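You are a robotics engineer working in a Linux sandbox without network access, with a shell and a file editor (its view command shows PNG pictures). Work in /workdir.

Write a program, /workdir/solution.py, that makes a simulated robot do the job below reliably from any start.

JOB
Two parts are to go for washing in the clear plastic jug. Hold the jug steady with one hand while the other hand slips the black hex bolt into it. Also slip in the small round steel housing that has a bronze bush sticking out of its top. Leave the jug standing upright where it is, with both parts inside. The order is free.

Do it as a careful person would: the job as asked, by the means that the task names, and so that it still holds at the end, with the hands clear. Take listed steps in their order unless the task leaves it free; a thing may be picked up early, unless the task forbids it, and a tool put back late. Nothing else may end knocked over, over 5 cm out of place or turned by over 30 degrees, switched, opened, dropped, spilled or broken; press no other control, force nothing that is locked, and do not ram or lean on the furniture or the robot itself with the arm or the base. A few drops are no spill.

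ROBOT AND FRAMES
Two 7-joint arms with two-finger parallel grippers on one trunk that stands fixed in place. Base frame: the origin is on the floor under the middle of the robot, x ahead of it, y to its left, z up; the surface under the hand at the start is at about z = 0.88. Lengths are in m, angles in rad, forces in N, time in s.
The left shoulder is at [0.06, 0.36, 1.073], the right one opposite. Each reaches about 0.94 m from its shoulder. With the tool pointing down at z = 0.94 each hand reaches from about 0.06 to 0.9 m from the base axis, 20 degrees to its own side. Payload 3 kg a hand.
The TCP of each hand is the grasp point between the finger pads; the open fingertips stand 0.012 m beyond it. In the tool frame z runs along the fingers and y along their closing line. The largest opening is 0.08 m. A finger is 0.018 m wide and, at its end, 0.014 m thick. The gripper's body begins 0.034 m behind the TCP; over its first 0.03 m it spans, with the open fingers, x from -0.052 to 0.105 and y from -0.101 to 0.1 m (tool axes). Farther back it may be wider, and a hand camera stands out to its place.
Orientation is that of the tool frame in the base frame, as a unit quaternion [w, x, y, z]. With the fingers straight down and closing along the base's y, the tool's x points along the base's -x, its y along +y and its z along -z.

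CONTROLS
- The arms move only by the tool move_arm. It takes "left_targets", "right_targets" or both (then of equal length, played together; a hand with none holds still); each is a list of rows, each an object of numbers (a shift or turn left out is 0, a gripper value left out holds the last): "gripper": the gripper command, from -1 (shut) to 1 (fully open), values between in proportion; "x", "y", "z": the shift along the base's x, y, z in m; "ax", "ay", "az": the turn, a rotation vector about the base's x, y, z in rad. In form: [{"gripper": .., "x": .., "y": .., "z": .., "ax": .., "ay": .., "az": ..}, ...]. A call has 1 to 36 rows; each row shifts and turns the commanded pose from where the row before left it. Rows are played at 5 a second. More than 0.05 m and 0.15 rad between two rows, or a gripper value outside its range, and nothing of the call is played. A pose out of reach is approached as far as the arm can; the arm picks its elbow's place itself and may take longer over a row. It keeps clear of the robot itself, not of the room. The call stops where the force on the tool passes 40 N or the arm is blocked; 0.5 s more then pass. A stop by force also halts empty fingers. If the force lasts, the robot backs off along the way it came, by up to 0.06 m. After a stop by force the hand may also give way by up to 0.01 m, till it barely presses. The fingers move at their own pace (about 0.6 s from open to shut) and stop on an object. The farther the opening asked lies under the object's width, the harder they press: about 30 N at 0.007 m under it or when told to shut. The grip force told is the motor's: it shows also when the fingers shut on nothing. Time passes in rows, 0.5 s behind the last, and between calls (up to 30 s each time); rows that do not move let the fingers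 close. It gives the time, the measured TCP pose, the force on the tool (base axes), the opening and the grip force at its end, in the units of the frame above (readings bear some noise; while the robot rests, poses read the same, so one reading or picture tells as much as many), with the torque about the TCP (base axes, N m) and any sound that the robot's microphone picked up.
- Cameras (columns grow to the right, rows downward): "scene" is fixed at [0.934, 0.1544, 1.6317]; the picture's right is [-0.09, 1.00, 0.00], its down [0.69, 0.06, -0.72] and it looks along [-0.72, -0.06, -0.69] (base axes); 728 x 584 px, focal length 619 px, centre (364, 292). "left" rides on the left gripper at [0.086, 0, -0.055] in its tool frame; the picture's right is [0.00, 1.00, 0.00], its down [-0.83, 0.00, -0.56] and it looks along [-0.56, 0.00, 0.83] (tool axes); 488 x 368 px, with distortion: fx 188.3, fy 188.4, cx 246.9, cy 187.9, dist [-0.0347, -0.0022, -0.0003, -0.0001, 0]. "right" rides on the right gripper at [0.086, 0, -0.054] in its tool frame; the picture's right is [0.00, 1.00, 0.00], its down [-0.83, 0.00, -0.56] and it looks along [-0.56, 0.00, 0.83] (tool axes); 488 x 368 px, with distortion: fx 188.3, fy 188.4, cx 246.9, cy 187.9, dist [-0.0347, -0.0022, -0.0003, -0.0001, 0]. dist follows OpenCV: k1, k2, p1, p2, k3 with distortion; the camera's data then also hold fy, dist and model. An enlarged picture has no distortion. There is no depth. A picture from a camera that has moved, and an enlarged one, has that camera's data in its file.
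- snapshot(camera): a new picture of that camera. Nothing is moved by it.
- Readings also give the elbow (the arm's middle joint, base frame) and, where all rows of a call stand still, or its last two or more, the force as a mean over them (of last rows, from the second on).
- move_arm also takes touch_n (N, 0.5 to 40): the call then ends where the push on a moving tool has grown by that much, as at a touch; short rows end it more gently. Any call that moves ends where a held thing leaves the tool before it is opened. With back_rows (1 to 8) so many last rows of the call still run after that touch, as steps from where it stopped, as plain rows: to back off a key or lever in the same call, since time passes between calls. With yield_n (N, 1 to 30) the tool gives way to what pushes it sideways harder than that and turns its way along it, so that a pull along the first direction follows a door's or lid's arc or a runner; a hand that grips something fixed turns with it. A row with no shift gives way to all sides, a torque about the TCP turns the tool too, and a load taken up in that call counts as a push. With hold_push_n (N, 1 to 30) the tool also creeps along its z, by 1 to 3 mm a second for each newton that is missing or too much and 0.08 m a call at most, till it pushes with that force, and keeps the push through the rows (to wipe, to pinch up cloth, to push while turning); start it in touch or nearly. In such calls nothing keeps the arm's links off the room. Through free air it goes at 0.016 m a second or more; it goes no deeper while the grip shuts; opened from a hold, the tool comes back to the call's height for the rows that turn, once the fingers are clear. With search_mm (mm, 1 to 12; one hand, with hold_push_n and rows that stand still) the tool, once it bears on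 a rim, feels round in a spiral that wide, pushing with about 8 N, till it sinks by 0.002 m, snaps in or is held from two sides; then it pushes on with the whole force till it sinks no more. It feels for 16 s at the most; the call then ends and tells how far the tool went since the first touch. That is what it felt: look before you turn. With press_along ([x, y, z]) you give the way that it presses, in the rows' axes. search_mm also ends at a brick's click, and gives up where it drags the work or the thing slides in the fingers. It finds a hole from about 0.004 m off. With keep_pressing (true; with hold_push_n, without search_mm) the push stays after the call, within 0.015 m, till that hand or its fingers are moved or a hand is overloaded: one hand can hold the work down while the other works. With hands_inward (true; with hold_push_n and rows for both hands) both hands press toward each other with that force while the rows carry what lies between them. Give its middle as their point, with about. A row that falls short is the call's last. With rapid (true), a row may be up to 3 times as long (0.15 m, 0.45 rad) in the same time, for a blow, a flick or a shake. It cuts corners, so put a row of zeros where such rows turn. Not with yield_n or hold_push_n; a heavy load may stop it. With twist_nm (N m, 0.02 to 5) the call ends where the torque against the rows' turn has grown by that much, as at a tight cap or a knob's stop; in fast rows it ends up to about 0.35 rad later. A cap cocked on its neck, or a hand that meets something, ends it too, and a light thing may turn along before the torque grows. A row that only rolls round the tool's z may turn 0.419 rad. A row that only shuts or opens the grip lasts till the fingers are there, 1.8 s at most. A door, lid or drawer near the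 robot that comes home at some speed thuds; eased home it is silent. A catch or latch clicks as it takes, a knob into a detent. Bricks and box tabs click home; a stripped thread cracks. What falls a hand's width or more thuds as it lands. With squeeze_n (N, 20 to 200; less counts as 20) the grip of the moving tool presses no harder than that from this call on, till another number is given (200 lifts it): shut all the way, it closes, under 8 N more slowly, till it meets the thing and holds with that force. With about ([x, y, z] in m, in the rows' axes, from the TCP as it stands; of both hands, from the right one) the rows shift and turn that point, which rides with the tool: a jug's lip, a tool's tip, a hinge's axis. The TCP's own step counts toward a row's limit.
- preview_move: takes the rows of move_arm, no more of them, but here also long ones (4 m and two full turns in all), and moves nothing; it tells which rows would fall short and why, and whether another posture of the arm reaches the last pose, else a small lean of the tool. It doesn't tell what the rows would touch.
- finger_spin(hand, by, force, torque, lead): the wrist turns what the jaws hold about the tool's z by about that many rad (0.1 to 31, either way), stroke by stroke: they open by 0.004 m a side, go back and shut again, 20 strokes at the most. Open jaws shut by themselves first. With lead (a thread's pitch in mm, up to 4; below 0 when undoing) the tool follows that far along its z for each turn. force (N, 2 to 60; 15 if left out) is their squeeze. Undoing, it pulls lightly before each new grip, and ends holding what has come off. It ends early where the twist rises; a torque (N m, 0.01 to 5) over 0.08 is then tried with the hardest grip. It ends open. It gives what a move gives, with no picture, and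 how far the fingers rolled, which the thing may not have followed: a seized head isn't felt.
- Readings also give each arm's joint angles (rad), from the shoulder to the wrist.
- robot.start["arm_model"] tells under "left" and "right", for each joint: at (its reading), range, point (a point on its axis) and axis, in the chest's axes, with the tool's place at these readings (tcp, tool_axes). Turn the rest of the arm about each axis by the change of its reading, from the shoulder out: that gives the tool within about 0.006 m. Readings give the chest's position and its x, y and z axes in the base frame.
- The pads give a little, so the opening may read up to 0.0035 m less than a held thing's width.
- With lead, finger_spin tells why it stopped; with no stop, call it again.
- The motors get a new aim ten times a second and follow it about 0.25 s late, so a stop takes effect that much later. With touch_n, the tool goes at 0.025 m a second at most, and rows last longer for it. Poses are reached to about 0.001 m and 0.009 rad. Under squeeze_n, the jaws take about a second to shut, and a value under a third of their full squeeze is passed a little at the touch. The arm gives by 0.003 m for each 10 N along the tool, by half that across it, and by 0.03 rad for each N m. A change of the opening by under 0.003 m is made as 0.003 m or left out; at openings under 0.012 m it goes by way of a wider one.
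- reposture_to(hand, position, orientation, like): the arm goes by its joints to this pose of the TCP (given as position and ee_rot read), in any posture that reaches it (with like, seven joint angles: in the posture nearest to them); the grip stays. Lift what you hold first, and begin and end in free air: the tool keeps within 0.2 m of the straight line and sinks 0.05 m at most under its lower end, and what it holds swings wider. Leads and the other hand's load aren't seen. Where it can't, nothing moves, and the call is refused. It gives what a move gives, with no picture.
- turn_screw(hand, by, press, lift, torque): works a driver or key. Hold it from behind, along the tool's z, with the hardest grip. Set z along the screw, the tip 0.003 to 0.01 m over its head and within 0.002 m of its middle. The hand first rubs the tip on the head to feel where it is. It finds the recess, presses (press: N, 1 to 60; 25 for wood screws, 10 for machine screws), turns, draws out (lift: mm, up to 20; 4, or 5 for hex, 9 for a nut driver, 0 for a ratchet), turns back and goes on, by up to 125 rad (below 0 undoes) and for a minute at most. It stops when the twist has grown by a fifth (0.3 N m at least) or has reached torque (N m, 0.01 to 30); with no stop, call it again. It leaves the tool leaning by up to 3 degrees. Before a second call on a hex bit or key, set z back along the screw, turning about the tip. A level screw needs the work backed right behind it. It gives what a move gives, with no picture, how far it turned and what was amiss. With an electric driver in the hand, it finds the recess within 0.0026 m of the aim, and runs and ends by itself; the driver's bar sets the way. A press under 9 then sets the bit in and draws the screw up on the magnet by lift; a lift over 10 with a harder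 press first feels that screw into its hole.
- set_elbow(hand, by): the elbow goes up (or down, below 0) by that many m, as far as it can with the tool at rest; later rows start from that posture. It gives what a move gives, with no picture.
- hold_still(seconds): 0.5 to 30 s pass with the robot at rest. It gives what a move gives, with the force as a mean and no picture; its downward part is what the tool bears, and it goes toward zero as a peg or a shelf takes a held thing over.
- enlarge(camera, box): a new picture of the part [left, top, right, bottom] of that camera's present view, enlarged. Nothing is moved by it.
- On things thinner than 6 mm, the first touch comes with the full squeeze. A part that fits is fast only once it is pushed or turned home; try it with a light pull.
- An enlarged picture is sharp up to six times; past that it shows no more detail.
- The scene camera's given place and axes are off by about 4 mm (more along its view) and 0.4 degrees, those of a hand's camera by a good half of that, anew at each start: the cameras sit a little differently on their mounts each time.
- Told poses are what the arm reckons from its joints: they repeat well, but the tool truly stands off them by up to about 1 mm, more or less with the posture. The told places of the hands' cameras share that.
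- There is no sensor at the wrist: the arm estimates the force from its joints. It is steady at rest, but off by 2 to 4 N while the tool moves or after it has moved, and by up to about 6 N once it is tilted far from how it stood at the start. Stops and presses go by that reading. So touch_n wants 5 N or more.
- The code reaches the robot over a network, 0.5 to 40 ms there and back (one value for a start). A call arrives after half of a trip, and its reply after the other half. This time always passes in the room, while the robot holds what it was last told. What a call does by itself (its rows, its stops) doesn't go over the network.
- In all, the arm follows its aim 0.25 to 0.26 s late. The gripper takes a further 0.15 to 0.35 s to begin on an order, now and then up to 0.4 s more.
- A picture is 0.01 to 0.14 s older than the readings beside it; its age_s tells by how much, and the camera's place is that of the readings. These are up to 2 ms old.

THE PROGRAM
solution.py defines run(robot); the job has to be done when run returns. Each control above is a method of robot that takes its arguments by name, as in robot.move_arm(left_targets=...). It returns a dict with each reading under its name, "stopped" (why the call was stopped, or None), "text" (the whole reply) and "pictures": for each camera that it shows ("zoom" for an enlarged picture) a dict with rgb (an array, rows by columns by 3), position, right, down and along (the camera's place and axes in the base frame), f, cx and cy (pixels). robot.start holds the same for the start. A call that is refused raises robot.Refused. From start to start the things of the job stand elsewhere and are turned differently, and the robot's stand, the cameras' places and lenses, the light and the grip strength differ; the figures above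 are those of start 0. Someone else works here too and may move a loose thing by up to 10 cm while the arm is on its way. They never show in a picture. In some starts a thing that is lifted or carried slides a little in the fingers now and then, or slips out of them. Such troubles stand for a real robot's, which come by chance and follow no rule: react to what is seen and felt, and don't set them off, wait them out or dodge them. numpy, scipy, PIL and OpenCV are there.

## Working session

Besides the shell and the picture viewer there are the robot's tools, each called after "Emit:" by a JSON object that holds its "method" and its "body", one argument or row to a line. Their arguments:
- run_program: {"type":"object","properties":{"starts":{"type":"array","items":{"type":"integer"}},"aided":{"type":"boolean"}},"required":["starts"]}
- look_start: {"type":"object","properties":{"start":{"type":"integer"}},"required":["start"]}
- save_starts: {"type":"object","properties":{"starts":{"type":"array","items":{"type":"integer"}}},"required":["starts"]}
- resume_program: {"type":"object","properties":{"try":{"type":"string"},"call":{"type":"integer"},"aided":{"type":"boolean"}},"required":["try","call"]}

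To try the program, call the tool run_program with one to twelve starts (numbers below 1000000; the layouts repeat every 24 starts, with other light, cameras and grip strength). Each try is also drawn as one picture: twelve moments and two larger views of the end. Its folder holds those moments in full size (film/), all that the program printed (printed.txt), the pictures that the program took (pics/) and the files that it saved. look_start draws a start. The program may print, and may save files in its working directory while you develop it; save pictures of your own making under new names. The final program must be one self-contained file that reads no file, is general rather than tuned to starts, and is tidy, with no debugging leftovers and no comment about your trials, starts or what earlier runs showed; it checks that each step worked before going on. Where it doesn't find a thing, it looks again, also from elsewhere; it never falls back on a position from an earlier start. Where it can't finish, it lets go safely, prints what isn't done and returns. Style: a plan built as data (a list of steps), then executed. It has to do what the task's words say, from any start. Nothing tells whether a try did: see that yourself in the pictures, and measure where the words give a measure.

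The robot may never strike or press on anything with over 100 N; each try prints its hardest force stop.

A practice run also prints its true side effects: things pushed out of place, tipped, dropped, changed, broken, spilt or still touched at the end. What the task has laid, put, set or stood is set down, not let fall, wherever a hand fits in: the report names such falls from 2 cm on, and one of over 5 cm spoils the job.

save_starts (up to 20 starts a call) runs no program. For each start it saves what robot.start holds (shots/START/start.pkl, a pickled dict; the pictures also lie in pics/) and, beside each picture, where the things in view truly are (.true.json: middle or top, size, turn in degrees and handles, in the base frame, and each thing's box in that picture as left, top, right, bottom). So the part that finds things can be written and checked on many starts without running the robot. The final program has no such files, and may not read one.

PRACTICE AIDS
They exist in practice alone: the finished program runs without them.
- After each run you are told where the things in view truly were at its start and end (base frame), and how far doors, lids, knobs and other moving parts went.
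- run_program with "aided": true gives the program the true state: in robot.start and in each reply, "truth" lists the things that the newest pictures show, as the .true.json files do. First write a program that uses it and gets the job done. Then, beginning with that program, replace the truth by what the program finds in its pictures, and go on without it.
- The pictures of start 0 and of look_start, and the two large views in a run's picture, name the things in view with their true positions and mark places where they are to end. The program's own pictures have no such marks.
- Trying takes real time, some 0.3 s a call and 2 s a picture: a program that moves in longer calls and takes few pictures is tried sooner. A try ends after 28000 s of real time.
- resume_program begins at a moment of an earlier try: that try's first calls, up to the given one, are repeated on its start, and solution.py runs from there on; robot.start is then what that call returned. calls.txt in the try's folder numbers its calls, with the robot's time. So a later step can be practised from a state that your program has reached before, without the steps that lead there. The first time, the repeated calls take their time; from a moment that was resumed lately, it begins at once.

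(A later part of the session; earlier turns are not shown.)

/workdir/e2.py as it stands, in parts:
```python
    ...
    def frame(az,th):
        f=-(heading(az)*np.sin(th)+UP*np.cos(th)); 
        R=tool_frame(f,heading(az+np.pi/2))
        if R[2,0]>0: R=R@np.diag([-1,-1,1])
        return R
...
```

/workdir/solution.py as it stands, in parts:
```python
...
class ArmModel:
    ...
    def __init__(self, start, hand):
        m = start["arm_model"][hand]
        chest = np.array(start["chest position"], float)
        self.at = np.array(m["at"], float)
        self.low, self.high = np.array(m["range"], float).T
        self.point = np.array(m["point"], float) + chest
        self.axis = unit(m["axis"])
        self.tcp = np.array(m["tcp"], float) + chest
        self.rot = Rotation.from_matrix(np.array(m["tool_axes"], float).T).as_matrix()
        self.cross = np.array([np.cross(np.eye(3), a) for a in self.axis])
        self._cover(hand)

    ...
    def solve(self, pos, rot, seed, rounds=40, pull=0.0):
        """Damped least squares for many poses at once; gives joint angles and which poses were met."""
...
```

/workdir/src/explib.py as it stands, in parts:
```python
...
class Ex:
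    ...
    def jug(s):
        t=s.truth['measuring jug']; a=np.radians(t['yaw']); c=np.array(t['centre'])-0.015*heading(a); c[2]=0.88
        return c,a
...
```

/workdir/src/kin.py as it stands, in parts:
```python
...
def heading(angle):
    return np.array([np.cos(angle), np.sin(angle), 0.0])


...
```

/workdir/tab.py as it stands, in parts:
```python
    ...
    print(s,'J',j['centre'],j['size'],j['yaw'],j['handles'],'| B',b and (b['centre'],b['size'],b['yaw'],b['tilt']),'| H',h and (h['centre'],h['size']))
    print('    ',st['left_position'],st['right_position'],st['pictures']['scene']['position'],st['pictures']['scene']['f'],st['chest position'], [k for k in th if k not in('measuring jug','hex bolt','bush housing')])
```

View /tmp/z.png

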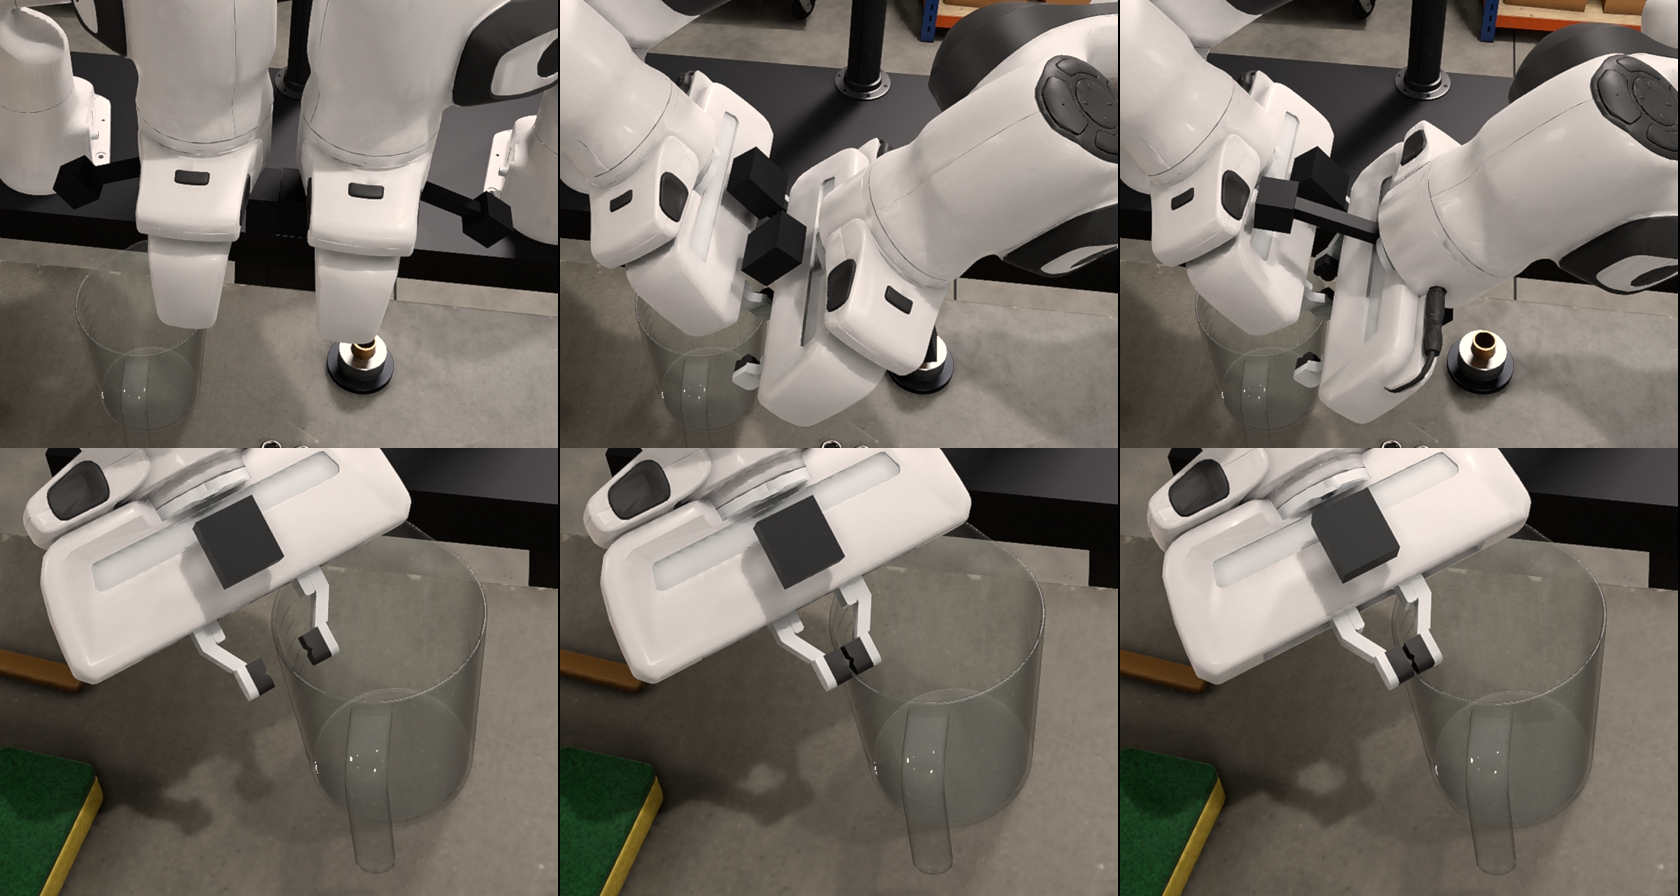

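```bash
cd /workdir; cat > /tmp/t1.py <<'E'
import sys,pickle,json,cv2,numpy as np,time
sys.path.insert(0,'/workdir/src')
from kin import *
def project(p,X):
    d=X-p['position']; z=d@p['along']; z=np.where(z>0.02,z,np.nan); x=d@p['right']/z; y=d@p['down']/z
    if 'dist' in p:
        r2=np.minimum(x*x+y*y,4); k=1+p['dist'][0]*r2+p['dist'][1]*r2*r2; x=x*k;y=y*k
    return p['cx']+p['f']*x, p['cy']+p.get('fy',p['f'])*y
def field(g,s1=0.7,s2=1.0,k=2):
    g=cv2.GaussianBlur(g,(0,0),s1); gx=cv2.Scharr(g,-1,1,0);gy=cv2.Scharr(g,-1,0,1)
    a,b,c=[cv2.GaussianBlur(v,(0,0),s2) for v in (gx*gx,gy*gy,gx*gy)]
    tr=a+b; e=k*np.median(tr[tr>1e-8])
    return (a-b)/(tr+e),2*c/(tr+e)
S=0.002
xs=np.arange(0.15,1.1,S); ys=np.arange(-0.55,0.6,S)
def ring(p,z,R):
    X=np.stack(list(np.meshgrid(xs,ys))+[np.full((len(ys),len(xs)),z)],-1)
    u,v=project(p,X); u=np.nan_to_num(u,nan=-9).astype('f');v=np.nan_to_num(v,nan=-9).astype('f')
    g=np.log(cv2.cvtColor(p['rgb'],cv2.COLOR_RGB2GRAY).astype('f')+12)
    c,s=field(g)
    c=cv2.remap(c,u,v,cv2.INTER_LINEAR); s=cv2.remap(s,u,v,cv2.INTER_LINEAR)
    ang=0.5*np.arctan2(s,c); m=np.hypot(c,s); nx,ny=np.cos(ang),np.sin(ang)
    uy,ux=np.gradient(u); vy,vx=np.gradient(v)
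    a2=2*np.arctan2(nx*uy+ny*vy,nx*ux+ny*vx)
    n=int(R/S)+3; gx,gy=np.meshgrid(np.arange(-n,n+1),np.arange(-n,n+1)); w=np.maximum(0,1-np.abs(np.hypot(gx,gy)-R/S)); w/=w.sum(); t=2*np.arctan2(gy,gx)
    return cv2.filter2D(m*np.cos(a2),-1,(w*np.cos(t)).astype('f'))+cv2.filter2D(m*np.sin(a2),-1,(w*np.sin(t)).astype('f'))
for s in range(40):
    st=pickle.load(open(f'/workdir/shots/{s}/start.pkl','rb'))
    t=[t for t in json.load(open(f'/workdir/shots/{s}/pics/000_scene.true.json'))['things'] if t['name']=='measuring jug'][0]
    c=np.array(t['centre'])-0.015*heading(np.radians(t['yaw']))
    near=np.hypot(*(np.array(np.meshgrid(xs-c[0],ys-c[1]))))
    tot=0;o=[];t0=time.time()
    for cam,p in st['pictures'].items():
        m=ring(p,1.025,0.0594)+0.5*cv2.dilate(ring(p,0.884,0.049),np.ones((3,3)))
        o.append(f"{cam} {m[near<0.015].max():.2f}/{m[near>0.03].max():.2f}")
        tot=tot+cv2.dilate(m,np.ones((7,7) if cam=='scene' else (3,3)))
    print(s,*o,f"| {tot[near<0.015].max():.2f}/{tot[near>0.03].max():.2f}",'BAD' if tot[near<0.015].max()<tot[near>0.03].max() else '',round(time.time()-t0,1))
E
python3 /tmp/t1.py
```

```text
0 scene 0.84/0.60 right 0.86/0.78 left 0.65/0.76 | 2.36/1.50  0.2
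1 scene 0.93/0.77 right 0.58/0.76 left 0.44/0.77 | 1.92/1.64  0.2
2 scene 0.74/0.47 right 0.63/0.87 left 0.75/0.70 | 2.13/1.58  0.2
3 scene 0.85/0.66 right 0.60/0.96 left 0.44/0.68 | 1.79/1.32  0.2
4 scene 0.83/0.43 right 0.94/0.86 left 0.80/0.89 | 2.57/1.46  0.2
5 scene 0.77/0.62 right 0.43/0.75 left 0.44/0.75 | 1.64/1.28  0.2
6 scene 0.97/0.87 right 0.60/0.91 left 0.77/0.80 | 2.30/2.15  0.2
7 scene 0.94/0.82 right 0.48/0.78 left 0.50/0.74 | 1.92/1.75  0.2
8 scene 0.90/0.54 right 1.06/0.88 left 0.75/0.72 | 2.71/1.37  0.2
9 scene 0.84/0.91 right 0.73/0.84 left 0.80/0.75 | 2.38/2.13  0.2
10 scene 0.88/0.84 right 0.52/0.96 left 0.42/0.84 | 1.83/1.33  0.2
11 scene 0.90/0.77 right 0.49/0.80 left 0.41/0.73 | 1.80/1.37  0.2
12 scene 0.87/0.42 right 0.66/0.79 left 0.57/0.79 | 1.91/1.19  0.2
13 scene 0.80/0.75 right 0.75/0.80 left 0.41/0.78 | 1.96/1.57  0.2
14 scene 0.82/0.42 right 0.92/0.94 left 0.33/0.76 | 2.06/1.22  0.2
15 scene 1.16/0.82 right 0.52/0.86 left 0.34/0.73 | 2.00/1.45  0.2
16 scene 0.80/0.46 right 0.66/0.88 left 0.47/0.87 | 1.90/1.52  0.2
17 scene 0.76/0.56 right 0.61/0.99 left 0.34/1.01 | 1.72/2.01 BAD 0.2
18 scene 1.11/0.69 right 0.39/1.03 left 0.68/0.76 | 2.11/1.82  0.2
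19 scene 0.86/0.48 right 0.57/0.95 left 0.45/0.76 | 1.88/1.63  0.2
20 scene 1.11/0.78 right 0.93/0.77 left 0.60/0.79 | 2.60/1.17  0.2
21 scene 0.99/0.83 right 1.11/0.84 left 0.16/0.65 | 2.26/1.42  0.2
22 scene 0.97/0.49 right 0.70/0.78 left 0.59/0.77 | 2.20/1.08  0.2
23 scene 0.92/0.75 right 0.66/0.79 left 0.70/0.79 | 2.24/1.75  0.2
24 scene 0.82/0.59 right 0.61/0.75 left 0.32/0.78 | 1.76/1.01  0.2
25 scene 0.72/0.68 right 0.44/0.82 left 0.45/0.76 | 1.61/1.05  0.2
26 scene 0.58/0.46 right 0.70/0.80 left 0.80/0.78 | 2.05/1.28  0.2
27 scene 0.91/0.78 right 0.46/0.92 left 0.27/0.82 | 1.41/1.57 BAD 0.2
28 scene 0.81/0.72 right 0.71/0.73 left 0.37/0.78 | 1.87/1.58  0.2
29 scene 0.94/0.57 right 0.86/0.83 left 0.82/0.77 | 2.61/1.52  0.2
30 scene 1.02/0.75 right 0.62/0.82 left 0.57/0.85 | 2.20/1.53  0.2
31 scene 0.87/0.85 right 0.62/0.87 left 0.47/0.79 | 1.91/1.85  0.2
32 scene 0.84/0.76 right 0.92/0.95 left 0.34/1.03 | 2.09/1.60  0.2
33 scene 0.84/0.43 right 0.78/0.76 left 0.42/0.93 | 2.02/1.33  0.2
34 scene 1.02/0.78 right 0.61/0.97 left 0.44/0.86 | 2.06/1.69  0.2
35 scene 0.98/0.80 right 0.79/0.77 left 0.55/0.71 | 2.33/1.28  0.2
36 scene 1.14/0.74 right 0.51/0.80 left 0.56/0.86 | 2.18/1.51  0.2
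37 scene 0.84/0.77 right 0.48/0.86 left 0.53/0.74 | 1.81/1.75  0.2
38 scene 0.84/0.50 right 1.10/0.81 left 0.79/0.83 | 2.70/1.50  0.2
39 scene 0.96/0.68 right 0.73/0.76 left 0.31/0.80 | 1.82/1.26  0.2
```

```bash
cd /workdir; cp src/kin.py src/kin_old.py; cat > src/head.py <<'E'
"""Put the bush housing and the hex bolt into the clear jug while the other hand holds the jug.

The program finds the three things by matching their outlines in the pictures, chooses which hand
holds and how, builds a list of steps and executes it. A step that fails its check leads to a new
look and a new plan.
"""
from dataclasses import dataclass, replace
from itertools import product

import cv2
import numpy as np
from scipy.sparse.csgraph import dijkstra
from scipy.spatial.transform import Rotation

HANDS = ("left", "right")
OTHER = {"left": "right", "right": "left"}
UP = np.array([0.0, 0.0, 1.0])

# Heights (m): the bench top, what may stand on it where the work is, and what may stand at its far ends.
BENCH = 0.88
CLUTTER_HEIGHT = 0.07
TALL_HEIGHT = 0.25
WORK_HALF_WIDTH = 0.54

# The jug, measured from the middle of its foot; its x axis points at the handle.
JUG_HEIGHT = 0.145
JUG_FLOOR = 0.004
RIM_RADIUS = 0.0594
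FOOT_RADIUS = 0.0505
HANDLE_WIDTH = 0.022
HANDLE_LINE = np.array([(0.058, 0.134), (0.08, 0.135), (0.089, 0.132), (0.0945, 0.125), (0.096, 0.116), (0.0946, 0.03)])
WALL_THICKNESS = 0.003

# The parts as stacks of cylinders (radius, from, to) along their own z axis.
HOUSING_STACK = ((0.034, 0.0, 0.008), (0.0245, 0.008, 0.03), (0.012, 0.03, 0.046))
BOLT_STACK = ((0.006, -0.026, 0.0185), (0.01, 0.0185, 0.026))

E
cat > src/kin.py <<'E'

# ---------------------------------------------------------------- geometry

def unit(v):
    v = np.asarray(v, float)
    return v / (np.linalg.norm(v, axis=-1, keepdims=True) + 1e-12)


def heading(angle):
    return np.stack([np.cos(angle), np.sin(angle), np.zeros_like(angle, float)], -1)


def turn(axis, angle):
    """Rotation matrices about one axis, for an angle or an array of angles."""
    K = np.cross(np.eye(3), unit(axis))
    angle = np.asarray(angle, float)[..., None, None]
    return np.eye(3) + np.sin(angle) * K + (1 - np.cos(angle)) * (K @ K)


def apply(R, v):
    return (R @ v[..., None])[..., 0]


def inverse(R):
    return np.swapaxes(R, -1, -2)


def angle_about(axis, u, v):
    return np.arctan2(np.cross(u, v) @ axis, (u * v).sum(-1) - (u @ axis) * (v @ axis))


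def two_turns(first, second, u, v, branch):
    """Angles about two perpendicular axes that take u to v; NaN where there are none."""
    a, b = v @ first, u @ second
    square = (u * u).sum(-1) - a * a - b * b
    c = branch * np.sqrt(np.where(square > 0, square, np.nan))
    between = np.multiply.outer(a, first) + np.multiply.outer(b, second) + np.multiply.outer(c, np.cross(first, second))
    return angle_about(first, between, v), angle_about(second, u, between)


def wrapped(angle):
    return (angle + np.pi) % (2 * np.pi) - np.pi


def tool_frame(fingers, closing):
    z = unit(fingers)
    y = unit(closing - (closing @ z) * z)
    return np.column_stack([np.cross(y, z), y, z])


def ring(radius, z, count):
    return heading(np.linspace(0, 2 * np.pi, count, endpoint=False)) * np.reshape(radius, (-1, 1)) + UP * z


def rim_radius(angle):
    """Radius of the jug's rim, with the spout opposite the handle."""
    return RIM_RADIUS + 0.012 * np.exp(-(wrapped(angle - np.pi) / 0.27) ** 2)


def polyline(points, count):
    run = np.r_[0, np.cumsum(np.linalg.norm(np.diff(points, axis=0), axis=1))]
    return np.column_stack([np.interp(np.linspace(0, run[-1], count), run, column) for column in points.T])


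def jug_shell():
    rim = rim_radius(np.linspace(0, 2 * np.pi, 60, endpoint=False))
    rings = [ring(rim, JUG_HEIGHT, 60)]
    rings += [ring(np.interp(z, (0, JUG_HEIGHT), (FOOT_RADIUS, RIM_RADIUS - 0.001)), z, 30) for z in np.linspace(0.01, 0.13, 7)]
    rings += [np.insert(polyline(HANDLE_LINE + 0.003, 14), 1, side * HANDLE_WIDTH / 2, axis=1) for side in (-1, 1)]
    return np.vstack(rings)


def stack_shell(stack):
    return np.vstack([ring(r, z, int(6 + 400 * r)) for r, low, high in stack for z in (low, high)])


SHELLS = {"jug": jug_shell(), "housing": stack_shell(HOUSING_STACK), "bolt": stack_shell(BOLT_STACK)}


@dataclass
class Thing:
    """A rigid thing: its kind, and its own frame in the base frame."""
    kind: str
    pos: np.ndarray
    rot: np.ndarray

    def place(self, points):
        return points @ self.rot.T + self.pos

    def shell(self):
        return self.place(SHELLS[self.kind])


# ---------------------------------------------------------------- the robot's shape and kinematics

def hand_boxes(opening):
    """Boxes (low corner, high corner) in the tool frame: body, fittings, camera, then the four finger boxes."""
    w = opening / 2
    boxes = [((-0.02, -0.101, -0.06), (0.02, 0.101, -0.034)), ((-0.03, -0.103, -0.112), (0.03, 0.103, -0.06)),
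             ((-0.052, -0.018, -0.08), (-0.02, 0.018, -0.037)), ((0.074, -0.014, -0.084), (0.108, 0.014, -0.046)),
             ((0.03, -0.007, -0.112), (0.09, 0.007, -0.072))]
    for near, far in ((w, w + 0.014), (-w - 0.014, -w)):
        boxes.append(((-0.009, near, -0.01), (0.009, far, 0.012)))
    for near, far in ((w + 0.008, w + 0.026), (-w - 0.026, -w - 0.008)):
        boxes.append(((-0.0105, near, -0.034), (0.0105, far, -0.01)))
    return np.array(boxes)


BODY = slice(0, 5)


def box_gap(pos, rot, boxes, points):
    """Least distance between points of the base frame and boxes that ride on each of the given tool poses."""
    local = ((points - pos[..., None, :]) @ rot).astype(np.float32)
    least = np.full(local.shape[:-2], np.inf, np.float32)
    for low, high in boxes.astype(np.float32):
        outside = np.maximum(np.maximum(low - local, local - high), 0)
        least = np.minimum(least, np.einsum("...k,...k", outside, outside).min(-1))
    return np.sqrt(least)


def lowest(pos, rot, boxes):
    """Height of the lowest corner of the boxes for each tool pose."""
    rise = rot[..., 2, :]
    return pos[..., 2] + (rise @ boxes.mean(1).T - np.abs(rise) @ (boxes[:, 1] - boxes[:, 0]).T / 2).min(-1)


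def ball_gap(a, radius_a, b, radius_b):
    """Least gap between each set of balls in a (..., m, 3) and the one set b (k, 3)."""
    a, b = (a - b[0]).astype(np.float32), (b - b[0]).astype(np.float32)
    square = (a * a).sum(-1)[..., None] + (b * b).sum(-1) - 2 * a @ b.T
    return ((np.sqrt(np.maximum(square, 0)) - np.float32(radius_b)).min(-1) - radius_a).min(-1)


class Arm:
    """Kinematics of one arm, and balls that cover it."""

    SWINGS = np.array([0, 0.08, 0.17, 0.28, 0.42, 0.6, 0.85, 1.2, 1.7, 2.4])

    def __init__(self, start, hand):
        model = start["arm_model"][hand]
        chest = np.array(start["chest position"], float)
        self.side = 1 if hand == "left" else -1
        self.at = np.array(model["at"], float)
        self.low, self.high = np.array(model["range"], float).T
        self.point = np.array(model["point"], float) + chest
        self.axis = unit(model["axis"])
        self.tcp = np.array(model["tcp"], float) + chest
        self.rot = Rotation.from_matrix(np.array(model["tool_axes"], float).T).as_matrix()
        offset = self.point[6] - self.point[5]
        self.knuckle = offset - (offset @ self.axis[6]) * self.axis[6]
        self.rest = np.array([0.3, 0.0, 0.2, 1.9, 0.0, 1.1, 0.0])
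        self.cover()

    def cover(self):
        p, a, tool = self.point, self.axis, self.rot[:, 2]
        upper, fore, knuckle = unit(p[2] - p[1]), a[4] * np.sign(a[4] @ (p[4] - p[3])), p[5] + self.knuckle
        balls = [(0, p[0] - UP * d, 0.07) for d in (0.12, 0.22)]
        balls += [(1, p[1] + a[1] * d, 0.062) for d in (-0.07, 0, 0.07)]
        balls += [(2, p[1] + upper * d, 0.062) for d in (0.12, 0.2, 0.28)]
        balls += [(3, p[3] + a[3] * d, 0.06) for d in (-0.055, 0, 0.055)]
        balls += [(4, p[4] - fore * d - a[5] * s, r) for d, s, r in (
            (0.31, 0, 0.062), (0.23, 0, 0.062), (0.17, 0.04, 0.05), (0.12, 0.075, 0.04), (0.07, 0.085, 0.04),
            (0, 0.08, 0.054), (0, 0.04, 0.054))]
        balls += [(5, p[5] + a[5] * 0.008, 0.052), (5, p[5] + self.knuckle / 2, 0.052)]
        balls += [(5, knuckle + tool * d, 0.049) for d in (-0.038, 0, 0.035)]
        hand = [(0, 0, -0.132, 0.047), (0, 0.06 * self.side, -0.124, 0.034), (0, -0.07 * self.side, -0.112, 0.024)]
        hand += [(0, y, -0.052, 0.024) for y in np.linspace(-0.081, 0.081, 7)]
        hand += [(0, y, -0.084, 0.031) for y in np.linspace(-0.078, 0.078, 6)]
        hand += [(-0.035, 0, -0.058, 0.028), (0.091, 0, -0.065, 0.022), (0.06, 0, -0.09, 0.016)]
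        self.arm_balls = len(balls) + 3
        hand += [(0, y, -0.012, 0.026) for y in (-0.028, 0.028)]
        balls += [(6, self.tcp + self.rot @ ball[:3], ball[3]) for ball in hand]
        self.link, self.centre, self.radius = (np.array(column) for column in zip(*balls))

    def links(self, q):
        """Rigid motion (R, t) of each link from the model's posture, for joint angles of shape (..., 7)."""
        R, t, Rs, ts = np.eye(3), np.zeros(3), [], []
        for i in range(7):
            J = turn(self.axis[i], q[..., i] - self.at[i])
            t = t + apply(R, self.point[i] - J @ self.point[i])
            R = R @ J
            Rs.append(R)
            ts.append(t)
        return np.stack(Rs, -3), np.stack(ts, -2)

    def pose(self, q):
        R, t = self.links(q)
        return R[..., 6, :, :] @ self.tcp + t[..., 6, :], R[..., 6, :, :] @ self.rot

    def balls(self, q):
        R, t = self.links(q)
        return np.concatenate([self.centre[self.link == i] @ inverse(R[..., i, :, :]) + t[..., i, None, :] for i in range(7)], -2)

    def postures(self, pos, rot):
        """Closed-form joint angles (n, k, 7) for n poses, over both branches of wrist and shoulder; NaN where none."""
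        a, shoulder, elbow, wrist = self.axis, self.point[0], self.point[3], self.point[4]
        M = (rot @ self.rot.T)[:, None]
        outward = apply(inverse(M), (pos - shoulder)[:, None])
        d7 = angle_about(a[6], outward, self.knuckle) + np.r_[self.SWINGS, -self.SWINGS[1:], np.pi]
        M6 = M @ turn(a[6], -d7)
        to_shoulder = shoulder - pos[:, None] - M6 @ (wrist - self.tcp)
        u, v = wrist - elbow, shoulder - elbow
        cosine = (u @ u + v @ v - (to_shoulder ** 2).sum(-1)) / (2 * np.linalg.norm(u) * np.linalg.norm(v))
        d4 = angle_about(a[3], u, v) - np.arccos(np.where(np.abs(cosine) < 1, cosine, np.nan))
        R4 = turn(a[3], d4)
        found = []
        for flip in (1, -1):
            d5, d6 = two_turns(a[4], a[5], apply(inverse(M6), to_shoulder), inverse(R4) @ v + elbow - wrist, flip)
            M3 = M6 @ inverse(R4 @ turn(a[4], d5) @ turn(a[5], d6))
            for lean in (1, -1):
                d1, d2 = two_turns(a[0], a[1], a[2], M3 @ a[2], lean)
                d3 = angle_about(a[2], a[1], inverse(turn(a[0], d1) @ turn(a[1], d2)) @ M3 @ a[1])
                found.append(np.stack([d1, d2, d3, d4, d5, d6, d7], -1))
        return self.low + (np.concatenate(found, 1) + self.at - self.low) % (2 * np.pi)

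    def strain(self, q):
        """How awkward a posture is: far from rest, near a joint's end or near full stretch; inf if unusable."""
        room = np.minimum(q - self.low, self.high - q)
        cost = ((q - self.rest) ** 2) @ np.array([0.12, 0.06, 0.15, 0.0, 0.06, 0.03, 0.015])
        cost += 5 * (np.maximum(0.45 - room, 0) ** 2).sum(-1) + 3 * np.maximum(1.1 - q[..., 3], 0) ** 2
        return np.where((room.min(-1) > 0.1) & (q[..., 3] > 0.66), cost, np.inf)

    def follow(self, pos, rot, q, rounds=12):
        """Joint angles for poses near the postures q, by damped least squares, and which poses were met."""
        for _ in range(rounds):
            R, t = self.links(q)
            p = R[..., 6, :, :] @ self.tcp + t[..., 6, :]
            miss = rot @ inverse(R[..., 6, :, :] @ self.rot)
            twist = Rotation.from_matrix(miss.reshape(-1, 3, 3)).as_rotvec().reshape(p.shape)
            error = np.concatenate([pos - p, 0.3 * twist], -1)
            axes = apply(R, self.axis)
            Jt = np.concatenate([np.cross(axes, p[..., None, :] - apply(R, self.point) - t), 0.3 * axes], -1)
            step = Jt @ np.linalg.solve(inverse(Jt) @ Jt + 2e-4 * np.eye(6), error[..., None])
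            q = np.clip(q + np.clip(step[..., 0], -0.3, 0.3), self.low + 0.05, self.high - 0.05)
        return q, np.linalg.norm(error, axis=-1) < 0.001
E
cat > /tmp/t2.py <<'E'
exec(open('/workdir/src/head.py').read()+open('/workdir/src/kin.py').read())
import pickle,time
st=pickle.load(open('/workdir/shots/7/start.pkl','rb'))
for h in HANDS:
    m=Arm(st,h); rng=np.random.default_rng(0); q=rng.uniform(m.low+0.3,m.high-0.3,(2000,7)); q[:,3]=rng.uniform(0.8,2.7,2000)
    p,R=m.pose(q); t=time.time(); Q=m.postures(p,R); c=m.strain(Q); print(time.time()-t,Q.shape,np.isfinite(c.min(1)).mean())
    ok=np.isfinite(c); pp,RR=m.pose(Q[ok]); i=np.nonzero(ok)[0]; print(np.abs(pp-p[i]).max(),np.abs(RR-R[i]).max())
    t=time.time(); b=m.balls(q); print(b.shape,time.time()-t)
    t=time.time(); qq,ok=m.follow(p+0.02,R,q); print(ok.mean(),time.time()-t)
E
python3 /tmp/t2.py
```

```text
0.18396306037902832 (2000, 80, 7) 0.9985
0.00022171790027836202 4.760659089164676e-09
(2000, 44, 3) 0.0052623748779296875
0.9645 0.12236642837524414
0.14869356155395508 (2000, 80, 7) 0.9985
0.00015109271404650793 2.006108223984171e-09
(2000, 44, 3) 0.004617929458618164
0.9625 0.11451339721679688
```

```bash
cd /workdir; cat > src/plan.py <<'E'


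# ---------------------------------------------------------------- choosing grips

TILTS = np.radians([0, 15, -15, 30, -30, 42, -42, 54, -54])
YAWS = np.radians(np.arange(0, 360, 15))
DOWN = tool_frame(-UP, np.array([0.0, 1.0, 0.0]))
HALF_TURN = np.diag([-1.0, -1.0, 1.0])
LOOSEN = 0.014


class Moves:
    """A table of straight approaches, one to a row.

    pos, rot: the tool's end pose; back: from there to where the approach begins; width: of what is gripped;
    opening: of the fingers around it; load: pose (4 x 4) of the carried part in the tool frame; cost: lower is better.
    """

    def __init__(self, **columns):
        self.__dict__.update(columns)

    @classmethod
    def of(cls, rows):
        return cls(**{name: np.array([row[name] for row in rows]) for name in rows[0]})

    @classmethod
    def joined(cls, tables):
        return cls(**{name: np.concatenate([vars(t)[name] for t in tables]) for name in vars(tables[0])})

    def __getitem__(self, index):
        return Moves(**{name: column[index] for name, column in vars(self).items()})

    def __len__(self):
        return len(self.cost)

    def costing(self, extra):
        """The rows that stay usable with this extra cost, cheapest first."""
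        cost = self.cost + extra
        order = np.argsort(cost)[:np.isfinite(cost).sum()]
        return Moves(**{**vars(self), "cost": cost})[order]

    def following(self, old, new):
        """The same approaches after their thing has gone from old to new."""
        R = new.rot @ old.rot.T
        return Moves(**{**vars(self), "pos": (self.pos - old.pos) @ R.T + new.pos, "rot": R @ self.rot, "back": self.back @ R.T})

    def track(self, count):
        return self.pos[:, None] + np.linspace(0, 1, count)[:, None] * self.back[:, None]


def tightness(gap, least, ample):
    """Cost of a gap: nothing from ample on, 1 at least, unusable under that."""
    return np.where(gap >= least, (np.maximum(ample - gap, 0) / (ample - least)) ** 2, np.inf)


def tip_drop(rot):
    """How far the fingertips' lowest corner lies under the TCP."""
    return -0.012 * rot[2, 2] + 0.009 * abs(rot[2, 0]) + 0.02 * abs(rot[2, 1])


def headroom(balls, radius):
    """Least height of each set of balls over whatever may stand on the bench."""
    aside = np.minimum(np.abs(balls[..., 1]) + radius - WORK_HALF_WIDTH, balls[..., 0] + radius - 0.3)
    over_tall = np.maximum(balls[..., 2] - radius - BENCH - TALL_HEIGHT, -aside)
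    return np.minimum(balls[..., 2] - radius - BENCH - CLUTTER_HEIGHT, over_tall).min(-1)


def self_gap(arm, balls):
    """Gap between the wrist or hand and the same arm's column and shoulder."""
    near, far = np.flatnonzero(arm.link <= 2)[:-1], arm.link >= 5
    distance = np.linalg.norm(balls[..., near, None, :] - balls[..., None, far, :], axis=-1)
    return (distance - arm.radius[near, None] - arm.radius[far]).min((-1, -2))


def jug_gap(jug, balls, radius):
    x, y, z = np.moveaxis((balls - jug.pos) @ jug.rot, -1, 0)
    above = np.maximum(z - JUG_HEIGHT, 0)
    body = np.hypot(x, y) - RIM_RADIUS - 0.002
    slab = np.hypot(np.maximum(np.abs(x - 0.015) - 0.087, 0), np.maximum(np.abs(y) - 0.013, 0))
    return (np.hypot(np.maximum(np.minimum(body, slab), 0), above) - radius).min(-1)


def fitted(arm, moves, jug):
    """The moves that this arm can make, each with its postures at the end (q) and at the beginning (q_back)."""
    if len(moves):
        q = arm.postures(moves.pos, moves.rot)
        strain = arm.strain(q)
        order = np.argsort(strain, 1)[:, :6]
        q, strain = np.take_along_axis(q, order[:, :, None], 1), np.take_along_axis(strain, order, 1)
        balls = arm.balls(np.nan_to_num(q))
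        links, radius = balls[:, :, 5:arm.arm_balls], arm.radius[5:arm.arm_balls]
        strain += tightness(headroom(links, radius), -0.015, 0.02) + tightness(jug_gap(jug, links, radius), 0.005, 0.03)
        strain += tightness(self_gap(arm, balls), 0.01, 0.04)
        moves = Moves(**vars(moves), q=q[np.arange(len(q)), strain.argmin(1)]).costing(strain.min(1))
    if not len(moves):
        return moves
    moves.q_back, met = arm.follow(moves.pos + moves.back, moves.rot, moves.q, 8)
    swing = np.abs(moves.q_back - moves.q).max(1)
    return moves.costing(np.where(met & (swing < 0.9), 0.3 * arm.strain(moves.q_back) + swing ** 2, np.inf))


def holds(jug):
    """Ways to hold the jug: by the handle's bar, by its top, or by the rim with the hand leaning clear of the mouth."""
    rows = []

    def add(pos, rot, width, cost):
        opening = width + 0.03
        for flip in (np.eye(3), HALF_TURN):
            rows.append(dict(pos=pos, rot=rot @ flip, back=-0.06 * rot[:, 2], width=width, opening=opening, cost=cost))

    x, y = np.eye(3)[:2]
    for pitch, skew in product(np.radians([30, 45, 60, 75]), np.radians([0, 14, -14, 27, -27])):
        add(np.array([0.0955, 0, 0.112]), turn(UP, skew) @ turn(y, pitch) @ DOWN, HANDLE_WIDTH, 1.5 * skew ** 2)
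    for pitch, roll in product(np.radians([0, 15, 30]), np.radians([0, 14, -14, 25, -25])):
        add(np.array([0.084, 0, 0.133]), turn(x, roll) @ turn(y, pitch) @ DOWN, HANDLE_WIDTH, 0.3 + 2.5 * roll ** 2)
    for around, lean in product(np.radians(np.r_[30:151:12, -150:-29:12]), np.radians([48, -48, 58, -58])):
        rot = turn(y, 0.06) @ turn(x, lean) @ tool_frame(-UP, x)
        pos = np.array([RIM_RADIUS - 0.0009, 0, JUG_HEIGHT + tip_drop(rot) - (0.0125 if abs(lean) < 0.9 else 0.0102)])
        add(turn(UP, around) @ pos, turn(UP, around) @ rot, WALL_THICKNESS, 1.5)
    moves = Moves.of(rows).following(Thing("jug", np.zeros(3), np.eye(3)), jug)
    body = hand_boxes(0)[BODY]
    return moves.costing(0.3 * tightness(box_gap(moves.pos, moves.rot, body, jug.shell()), 0.002, 0.006)
                         + 0.5 * tightness(lowest(moves.pos, moves.rot, body) - BENCH - CLUTTER_HEIGHT, 0.003, 0.02))


def stands(part):
    return part.kind == "housing" and part.rot[2, 2] > 0.9


def picks(part, obstacles):
    """Ways to take a part off the bench: a standing housing by its bush, anything else across its axis."""
    rows = []

    def add(place, rot, width, cost, group=0):
        load = np.eye(4)
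        load[:3, :3], load[:3, 3] = rot.T @ part.rot, rot.T @ (part.pos - place)
        rows.append(dict(pos=place, rot=rot, back=0.1 * rot[:, 2] / rot[2, 2], width=width,
                         opening=min(width + 0.026, 0.08), cost=cost, group=group, load=load))

    x, y = np.eye(3)[:2]
    axis = part.rot[:, 2]
    if stands(part):
        radius, foot, _ = HOUSING_STACK[2]
        for (group, tilt), yaw in product(enumerate(TILTS), YAWS):
            rot = turn(UP, yaw) @ turn(y, tilt) @ DOWN
            add(part.pos + UP * (foot + 0.0015 + tip_drop(rot)), rot, 2 * radius, 0.8 * tilt ** 2, group)
    elif abs(axis[2]) > 0.9:
        radius, low, high = max(HOUSING_STACK if part.kind == "housing" else BOLT_STACK, key=lambda c: axis[2] * c[1])
        top = max(part.place(UP * low), part.place(UP * high), key=lambda p: p[2])
        for tilt, yaw in product(TILTS[:3], YAWS):
            add(top - UP * 0.004, turn(UP, yaw) @ turn(y, tilt) @ DOWN, 2 * radius, 2 * tilt ** 2)
    else:
        width, stations = (0.012, (0.001, -0.009)) if part.kind == "bolt" else (0.049, (0.02,))
        for station, tilt, skew, roll, end in product(stations, TILTS[:5], (0, 0.25, -0.25), (0, 0.12, -0.12), (0, np.pi)):
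            rot = turn(UP, np.arctan2(axis[1], axis[0]) + end + skew) @ turn(x, roll) @ turn(y, tilt) @ DOWN
            place = part.place(UP * station)
            place[2] = max(place[2] + 0.004, BENCH + 0.0017 + tip_drop(rot), part.shell()[:, 2].max() - 0.028)
            add(place, rot, width, 2 * tilt ** 2 + 8 * skew ** 2 + 50 * roll ** 2 + 30 * abs(station - stations[0]))
    moves = Moves.of(rows)
    boxes = hand_boxes(moves.opening[0])
    gap = box_gap(moves.track(5), moves.rot[:, None], boxes, obstacles).min(1)
    return moves.costing(2 * tightness(gap, 0.005, 0.02) + tightness(lowest(moves.pos, moves.rot, boxes[BODY]) - BENCH, 0.03, 0.045))


def carried(kind, load):
    return SHELLS[kind] @ inverse(load[..., :3, :3]) + load[..., None, :3, 3]


def box_points(boxes, spacing):
    """Points along the edges of boxes."""
    points = []
    for low, high in boxes:
        steps = [np.linspace(a, b, int((b - a) / spacing) + 2) for a, b in zip(low, high)]
        grid = np.stack(np.meshgrid(*steps), -1).reshape(-1, 3)
        points.append(grid[(np.isclose(grid, low) | np.isclose(grid, high)).sum(1) >= 2])
    return np.vstack(points)


def drops(jug, kind, pick, tilts):
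    """Ways to lower the part, gripped as in pick, into the jug's mouth as deep as the gripper's body allows."""
    rows = []
    part = carried(kind, pick.load)
    middle = (part.min(0) + part.max(0)) / 2
    for tilt, yaw, (entry, slant) in product(tilts, YAWS, ((0, 0), (0.012, 0), (0.013, 0.4))):
        rot = turn(UP, yaw) @ turn(np.eye(3)[1], tilt) @ DOWN
        aside = heading(yaw) * (1 if tilt > 0 else -1)
        way = UP + slant * aside
        bottom = (part @ rot[2]).min()
        for height in (-0.028, -0.018, -0.008, 0.002, 0.012, 0.022):
            depth = -(height + bottom)
            if depth > 0.011:
                pos = jug.pos + UP * (JUG_HEIGHT + height) + aside * (entry - slant * depth) - (rot @ middle) * (1 - UP)
                rows.append(dict(pos=pos, rot=rot, back=way * (depth + 0.055), cost=22 * (height + 0.028) + 10 * entry,
                                 group=pick.group, load=pick.load, opening=min(pick.width + LOOSEN, 0.08)))
    moves = Moves.of(rows)
    boxes = hand_boxes(moves.opening[0])
    moves = moves.costing(0.3 * tightness(box_gap(moves.pos, moves.rot, boxes[BODY], jug.shell()[:90]), 0.005, 0.008))
    inside = np.vstack([part, box_points(boxes[5:], 1)]) @ inverse(moves.rot) + (moves.pos - jug.pos)[:, None]
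    sunk = JUG_HEIGHT + 0.004 - inside[..., 2]
    at_rim = inside + sunk[..., None] * (moves.back / moves.back[:, 2:])[:, None]
    wall = np.interp(inside[..., 2], (0, JUG_HEIGHT), (FOOT_RADIUS, RIM_RADIUS)) - 0.002
    gap = np.minimum(wall - np.linalg.norm(inside[..., :2], axis=-1), RIM_RADIUS - 0.002 - np.linalg.norm(at_rim[..., :2], axis=-1))
    return moves.costing(tightness(np.where(sunk > 0, gap, 1).min(1), 0.005, 0.016))


def beside_holder(arm, moves, kind, holder, hold, most=30):
    """The best of these moves that keep clear of the other arm as it holds the jug."""
    if not len(moves):
        return moves
    theirs, n = holder.balls(hold.q), arm.arm_balls
    mine = arm.balls(np.stack([moves.q, (moves.q + moves.q_back) / 2, moves.q_back], 1))
    links = np.minimum(ball_gap(mine[:, :, :n], arm.radius[:n], theirs, holder.radius),
                       ball_gap(mine[:, :, n:], arm.radius[n:], theirs[:n], holder.radius[:n])).min(1)
    hands = ball_gap(mine[:, :, n:-2], arm.radius[n:-2], theirs[n:-2], holder.radius[n:-2]).min(1)
    moves = moves.costing(1.5 * tightness(links, 0.01, 0.05) + 1.5 * tightness(hands, 0.003, 0.035))[:most]
    if not len(moves):
        return moves
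    own = box_points(hand_boxes(moves.opening[0]), 0.02)
    points = np.concatenate([np.broadcast_to(own, (len(moves), *own.shape)), carried(kind, moves.load)], 1) @ inverse(moves.rot)
    swept = (points[:, None] + moves.track(7)[:, :, None]).reshape(len(moves), -1, 3)
    return moves.costing(1.5 * tightness(box_gap(hold.pos, hold.rot, hand_boxes(hold.width), swept), 0.007, 0.025))


@dataclass
class Errand:
    """How one part gets into the jug; early means that it has to be picked up before the jug is held."""
    kind: str
    pick: Moves
    early: bool
    cost: float


def errand_options(arm, jug, part, obstacles):
    """The picks of a part that this arm can make, and the drops that go with them."""
    pick = fitted(arm, picks(part, obstacles), jug)
    if not len(pick):
        return pick, pick
    if stands(part):
        tables = [drops(jug, part.kind, pick[pick.group == g][0], TILTS[[g]]) for g in np.unique(pick.group)]
    else:
        tables = [drops(jug, part.kind, pick[0], TILTS)]
    return pick, fitted(arm, Moves.joined(tables), jug)


def best_errand(arm, kind, options, holder, hold):
    pick, drop = options
    drop = beside_holder(arm, drop, kind, holder, hold, 60)
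    errands = []
    for group in np.unique(drop.group) if len(drop) else ():
        ways = pick[pick.group == group]
        free = beside_holder(arm, ways[:40], kind, holder, hold, 4)
        cost = drop.cost[drop.group == group][0]
        errands.append(Errand(kind, ways[0], True, cost + ways.cost[0] + 2.5))
        if len(free):
            errands.append(Errand(kind, free[0], False, cost + free.cost[0]))
    return min(errands, key=lambda e: e.cost, default=None)


def choose(arms, jug, parts, holding=None):
    """The holding hand, its hold and the errands (for the first part at least) that cost least, or None.

    holding, a pair of hand and hold, is the hold already taken; it is kept unless another is clearly better.
    """
    best, missed = (np.inf, None), 12.0
    for hand in HANDS:
        holder, arm = arms[hand], arms[OTHER[hand]]
        options = [errand_options(arm, jug, part, np.vstack([t.shell() for t in [jug] + parts[i + 1:]]))
                   for i, part in enumerate(parts)]
        floor = [pick.cost[0] + drop.cost[0] if len(drop) else missed for pick, drop in options]
        table = fitted(holder, holds(jug), jug)
        candidates = [(table.cost[i], table[i]) for i in range(len(table))]
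        if holding and holding[0] == hand:
            candidates.insert(0, (-2.0, holding[1]))
        for cost, hold in candidates if len(options[0][1]) else ():
            errands = []
            for i, part in enumerate(parts):
                if cost + sum(floor[i:]) >= best[0]:
                    break
                errand = best_errand(arm, part.kind, options[i], holder, hold)
                cost += errand.cost if errand else missed if errands else np.inf
                errands += [errand] if errand else []
            else:
                best = min(best, (cost, (hand, hold, errands)), key=lambda b: b[0])
    return best[1]


# ---------------------------------------------------------------- ways through free air

class Airspace:
    """Joint paths for one arm that keep clear of the bench, the jug, the other arm and itself."""

    MARGIN = 0.03

    def __init__(self, arm, other, other_q, jug=None, load=None):
        self.arm, self.jug, self.load = arm, jug, load
        self.theirs = other.balls(other_q), other.radius

    def gap(self, q):
        balls, radius = self.arm.balls(q), self.arm.radius
        gap = self_gap(self.arm, balls)
        if self.load is not None:
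            pos, rot = self.arm.pose(q)
            points = self.load @ inverse(rot) + pos[..., None, :]
            balls, radius = np.concatenate([balls, points], -2), np.r_[radius, np.full(len(self.load), 0.008)]
        balls, radius = balls[..., 5:, :], radius[5:]
        gap = np.minimum(gap, np.minimum(headroom(balls, radius), ball_gap(balls, radius, *self.theirs)))
        return gap if self.jug is None else np.minimum(gap, jug_gap(self.jug, balls, radius))

    def path(self, start, goal):
        """Postures that lead from start to goal, or None. The margin narrows toward an end that is itself tight."""
        ends = np.array([start, goal])
        end_gaps = self.gap(ends)
        end_pos, end_rot = self.arm.pose(ends)

        def free(q):
            pos, rot = self.arm.pose(q)
            away = np.linalg.norm(pos[:, None] - end_pos, axis=-1) + 0.05 * np.linalg.norm(q[:, None] - ends, axis=-1)
            ok = self.gap(q) >= np.minimum(self.MARGIN, (end_gaps - 0.003 + 0.12 * away).min(1))
            if self.load is not None:
                ok &= rot[:, 2, 2] < end_rot[:, 2, 2].max() + 0.25
                ok &= (pos[:, 0] > end_pos[:, 0].min() - 0.03) & (pos[:, 2] < end_pos[:, 2].max() + 0.12)
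            return ok

        def open_between(a, b):
            return free(np.linspace(a, b, int(np.abs(b - a).max() / 0.04) + 3)).all()

        if open_between(start, goal):
            return [goal]
        rng = np.random.default_rng(0)
        for count, spread in ((300, 0.25), (900, 0.6)):
            nodes = start + np.clip(rng.uniform(-0.2, 1.2, (count, 1)), 0, 1) * (goal - start)
            nodes = np.clip(nodes + rng.normal(0, spread, (count, 7)) * rng.uniform(0.3, 1, (count, 1)), self.arm.low + 0.1, self.arm.high - 0.1)
            raised = [self.arm.follow(end_pos + UP * rise, end_rot, ends)[0] for rise in (0.05, 0.1, 0.16)]
            nodes = np.vstack(raised + [nodes[nodes[:, 3] > 0.66]])
            nodes = np.vstack([ends, nodes[free(nodes)][:160]])
            lengths = np.linalg.norm((nodes[:, None] - nodes) * np.array([2, 2, 1.5, 1.5, 1, 1, 0.5]), axis=-1) + 0.4
            for _ in range(400):
                distance, before = dijkstra(lengths, indices=0, return_predecessors=True)
                if not np.isfinite(distance[1]):
                    break
                route = [1]
                while route[0]:
                    route.insert(0, before[route[0]])
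                shut = next(((a, b) for a, b in zip(route, route[1:]) if not open_between(nodes[a], nodes[b])), None)
                if shut is None:
                    return list(nodes[route[1:]])
                lengths[shut] = lengths[shut[::-1]] = np.inf
        return None
E
cat > offl.py <<'E'
import pickle,time,json,sys
exec(''.join(open(f'/workdir/src/{n}.py').read() for n in ('head','kin','plan')))
def true_things(th):
    o={}
    for t in th:
        if t['name']=='measuring jug':
            a=np.radians(t['yaw']); c=np.array(t['centre'])-0.015*heading(a); c[2]=BENCH; o['jug']=Thing('jug',c,turn(UP,a))
        if t['name']=='bush housing': o['housing']=Thing('housing',np.array(t['centre'])-0.015*UP,np.eye(3))
        if t['name']=='hex bolt':
            ax=turn(UP,np.radians(t['yaw']-90))@np.array([0.9976,0,0.07]); o['bolt']=Thing('bolt',np.array(t['centre']),tool_frame(ax,UP))
    return o
def load(s):
    st=pickle.load(open(f'/workdir/shots/{s}/start.pkl','rb')); th=[]
    for c in ['scene','left','right']: th+=json.load(open(f'/workdir/shots/{s}/pics/000_{c}.true.json'))['things']
    return st,true_things(th)
def describe(arms,T,res):
    if res is None: return 'NONE'
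    hand,hold,er=res; j=T['jug']
    s=f"{hand} w{hold.width:.3f} loc{np.round((hold.pos-j.pos)@j.rot,3)} z{np.round(hold.rot[:,2],2)} camup{hold.rot[2,0]:.1f} c{hold.cost:.1f}"
    for e in er: s+=f" | {e.kind} g{e.pick.group} early{int(e.early)} c{e.cost:.1f} pc{e.pick.cost:.1f}"
    return s
if __name__=='__main__':
    for s in map(int,sys.argv[1:]):
        st,T=load(s); arms={h:Arm(st,h) for h in HANDS}; t=time.time()
        res=choose(arms,T['jug'],[T['housing'],T['bolt']])
        print(s,describe(arms,T,res),f'{time.time()-t:.0f}s',flush=True)
E
export OMP_NUM_THREADS=1 OPENBLAS_NUM_THREADS=1; python3 offl.py $(seq 0 11) > /tmp/a.txt 2>&1 & python3 offl.py $(seq 12 23) > /tmp/b.txt 2>&1; wait; cat /tmp/a.txt /tmp/b.txt
```

```text
0 left w0.022 loc[0.095 0.    0.112] z[ 0.86  0.08 -0.5 ] camup0.9 c0.4 | housing g0 early0 c0.9 pc0.2 | bolt g0 early0 c0.5 pc0.1 9s
1 left w0.022 loc[ 0.095 -0.     0.112] z[ 0.81  0.3  -0.5 ] camup0.9 c0.3 | housing g0 early1 c3.7 pc0.1 | bolt g0 early1 c3.2 pc0.1 6s
2 left w0.022 loc[0.095 0.    0.112] z[ 0.49 -0.12 -0.87] camup-0.5 c0.2 | housing g2 early0 c2.0 pc0.3 | bolt g0 early1 c3.5 pc0.1 12s
3 right w0.022 loc[ 0.084 -0.     0.133] z[-0.12  0.4  -0.91] camup0.0 c1.0 | housing g4 early0 c4.6 pc1.2 | bolt g0 early0 c2.7 pc1.1 15s
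4 right w0.022 loc[ 0.095 -0.     0.112] z[ 0.82 -0.27 -0.5 ] camup0.9 c0.7 | housing g2 early0 c0.9 pc0.2 | bolt g0 early0 c0.5 pc0.1 15s
5 right w0.022 loc[0.095 0.    0.112] z[-0.6   0.62 -0.5 ] camup0.9 c0.6 | housing g2 early0 c0.7 pc0.1 | bolt g0 early0 c0.4 pc0.1 25s
6 right w0.022 loc[0.084 0.    0.133] z[-0.15  0.46 -0.88] camup-0.2 c1.1 | housing g5 early0 c2.3 pc0.8 | bolt g0 early0 c3.9 pc3.0 9s
7 left w0.022 loc[ 0.095 -0.     0.112] z[ 0.87 -0.   -0.5 ] camup0.9 c0.4 | housing g0 early1 c3.3 pc0.1 | bolt g0 early1 c3.1 pc0.1 12s
8 left w0.022 loc[0.095 0.    0.112] z[-0.55 -0.67 -0.5 ] camup0.9 c0.5 | housing g2 early1 c3.3 pc0.2 | bolt g0 early1 c2.9 pc0.1 35s
9 right w0.022 loc[0.095 0.    0.112] z[ 0.47  0.18 -0.87] camup-0.5 c0.2 | housing g3 early0 c1.2 pc0.4 | bolt g0 early0 c5.2 pc4.4 22s
10 left w0.022 loc[ 0.095 -0.     0.112] z[ 0.81  0.3  -0.5 ] camup0.9 c0.4 | housing g1 early0 c2.1 pc0.9 | bolt g0 early1 c3.1 pc0.1 7s
11 left w0.022 loc[ 0.095 -0.     0.112] z[ 0.47 -0.73 -0.5 ] camup0.9 c0.8 | housing g3 early0 c1.9 pc1.1 | bolt g0 early1 c2.9 pc0.1 15s
12 left w0.022 loc[ 0.095 -0.     0.112] z[ 0.87  0.02 -0.5 ] camup0.9 c0.6 | housing g0 early1 c3.3 pc0.1 | bolt g0 early1 c3.1 pc0.1 9s
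13 left w0.022 loc[0.095 0.    0.112] z[ 0.82  0.27 -0.5 ] camup0.9 c0.4 | housing g0 early1 c3.4 pc0.1 | bolt g0 early1 c3.1 pc0.1 8s
14 left w0.022 loc[0.095 0.    0.112] z[-0.64 -0.58 -0.5 ] camup0.9 c0.2 | housing g2 early0 c0.8 pc0.2 | bolt g0 early1 c3.9 pc1.0 31s
15 left w0.022 loc[0.095 0.    0.112] z[ 0.71 -0.5  -0.5 ] camup0.9 c0.9 | housing g3 early0 c1.7 pc0.9 | bolt g0 early1 c2.9 pc0.1 15s
16 right w0.022 loc[0.084 0.    0.133] z[-0.21  0.44 -0.88] camup-0.2 c1.0 | housing g2 early0 c2.5 pc0.2 | bolt g0 early0 c1.9 pc1.1 15s
17 right w0.022 loc[0.095 0.    0.112] z[ 0.47  0.16 -0.87] camup-0.5 c0.4 | housing g2 early0 c1.2 pc0.2 | bolt g0 early0 c0.7 pc0.2 18s
18 left w0.022 loc[ 0.095 -0.     0.112] z[ 0.73 -0.46 -0.5 ] camup0.9 c0.9 | housing g4 early0 c3.4 pc2.2 | bolt g0 early1 c3.2 pc0.1 7s
19 left w0.022 loc[ 0.095 -0.     0.112] z[ 0.37 -0.33 -0.87] camup-0.5 c0.3 | housing g3 early1 c3.6 pc0.4 | bolt g0 early0 c0.7 pc0.1 29s
20 right w0.022 loc[ 0.095 -0.     0.112] z[-0.74  0.45 -0.5 ] camup0.9 c0.6 | housing g2 early0 c0.8 pc0.3 | bolt g0 early0 c0.7 pc0.4 18s
21 left w0.022 loc[0.095 0.    0.112] z[ 0.38 -0.78 -0.5 ] camup0.9 c1.2 | housing g0 early1 c3.3 pc0.1 | bolt g0 early0 c1.7 pc1.4 32s
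22 right w0.022 loc[0.095 0.    0.112] z[-0.5   0.07 -0.87] camup-0.5 c0.3 | housing g2 early0 c1.3 pc0.2 | bolt g0 early1 c4.1 pc1.0 28s
23 NONE 4s
```

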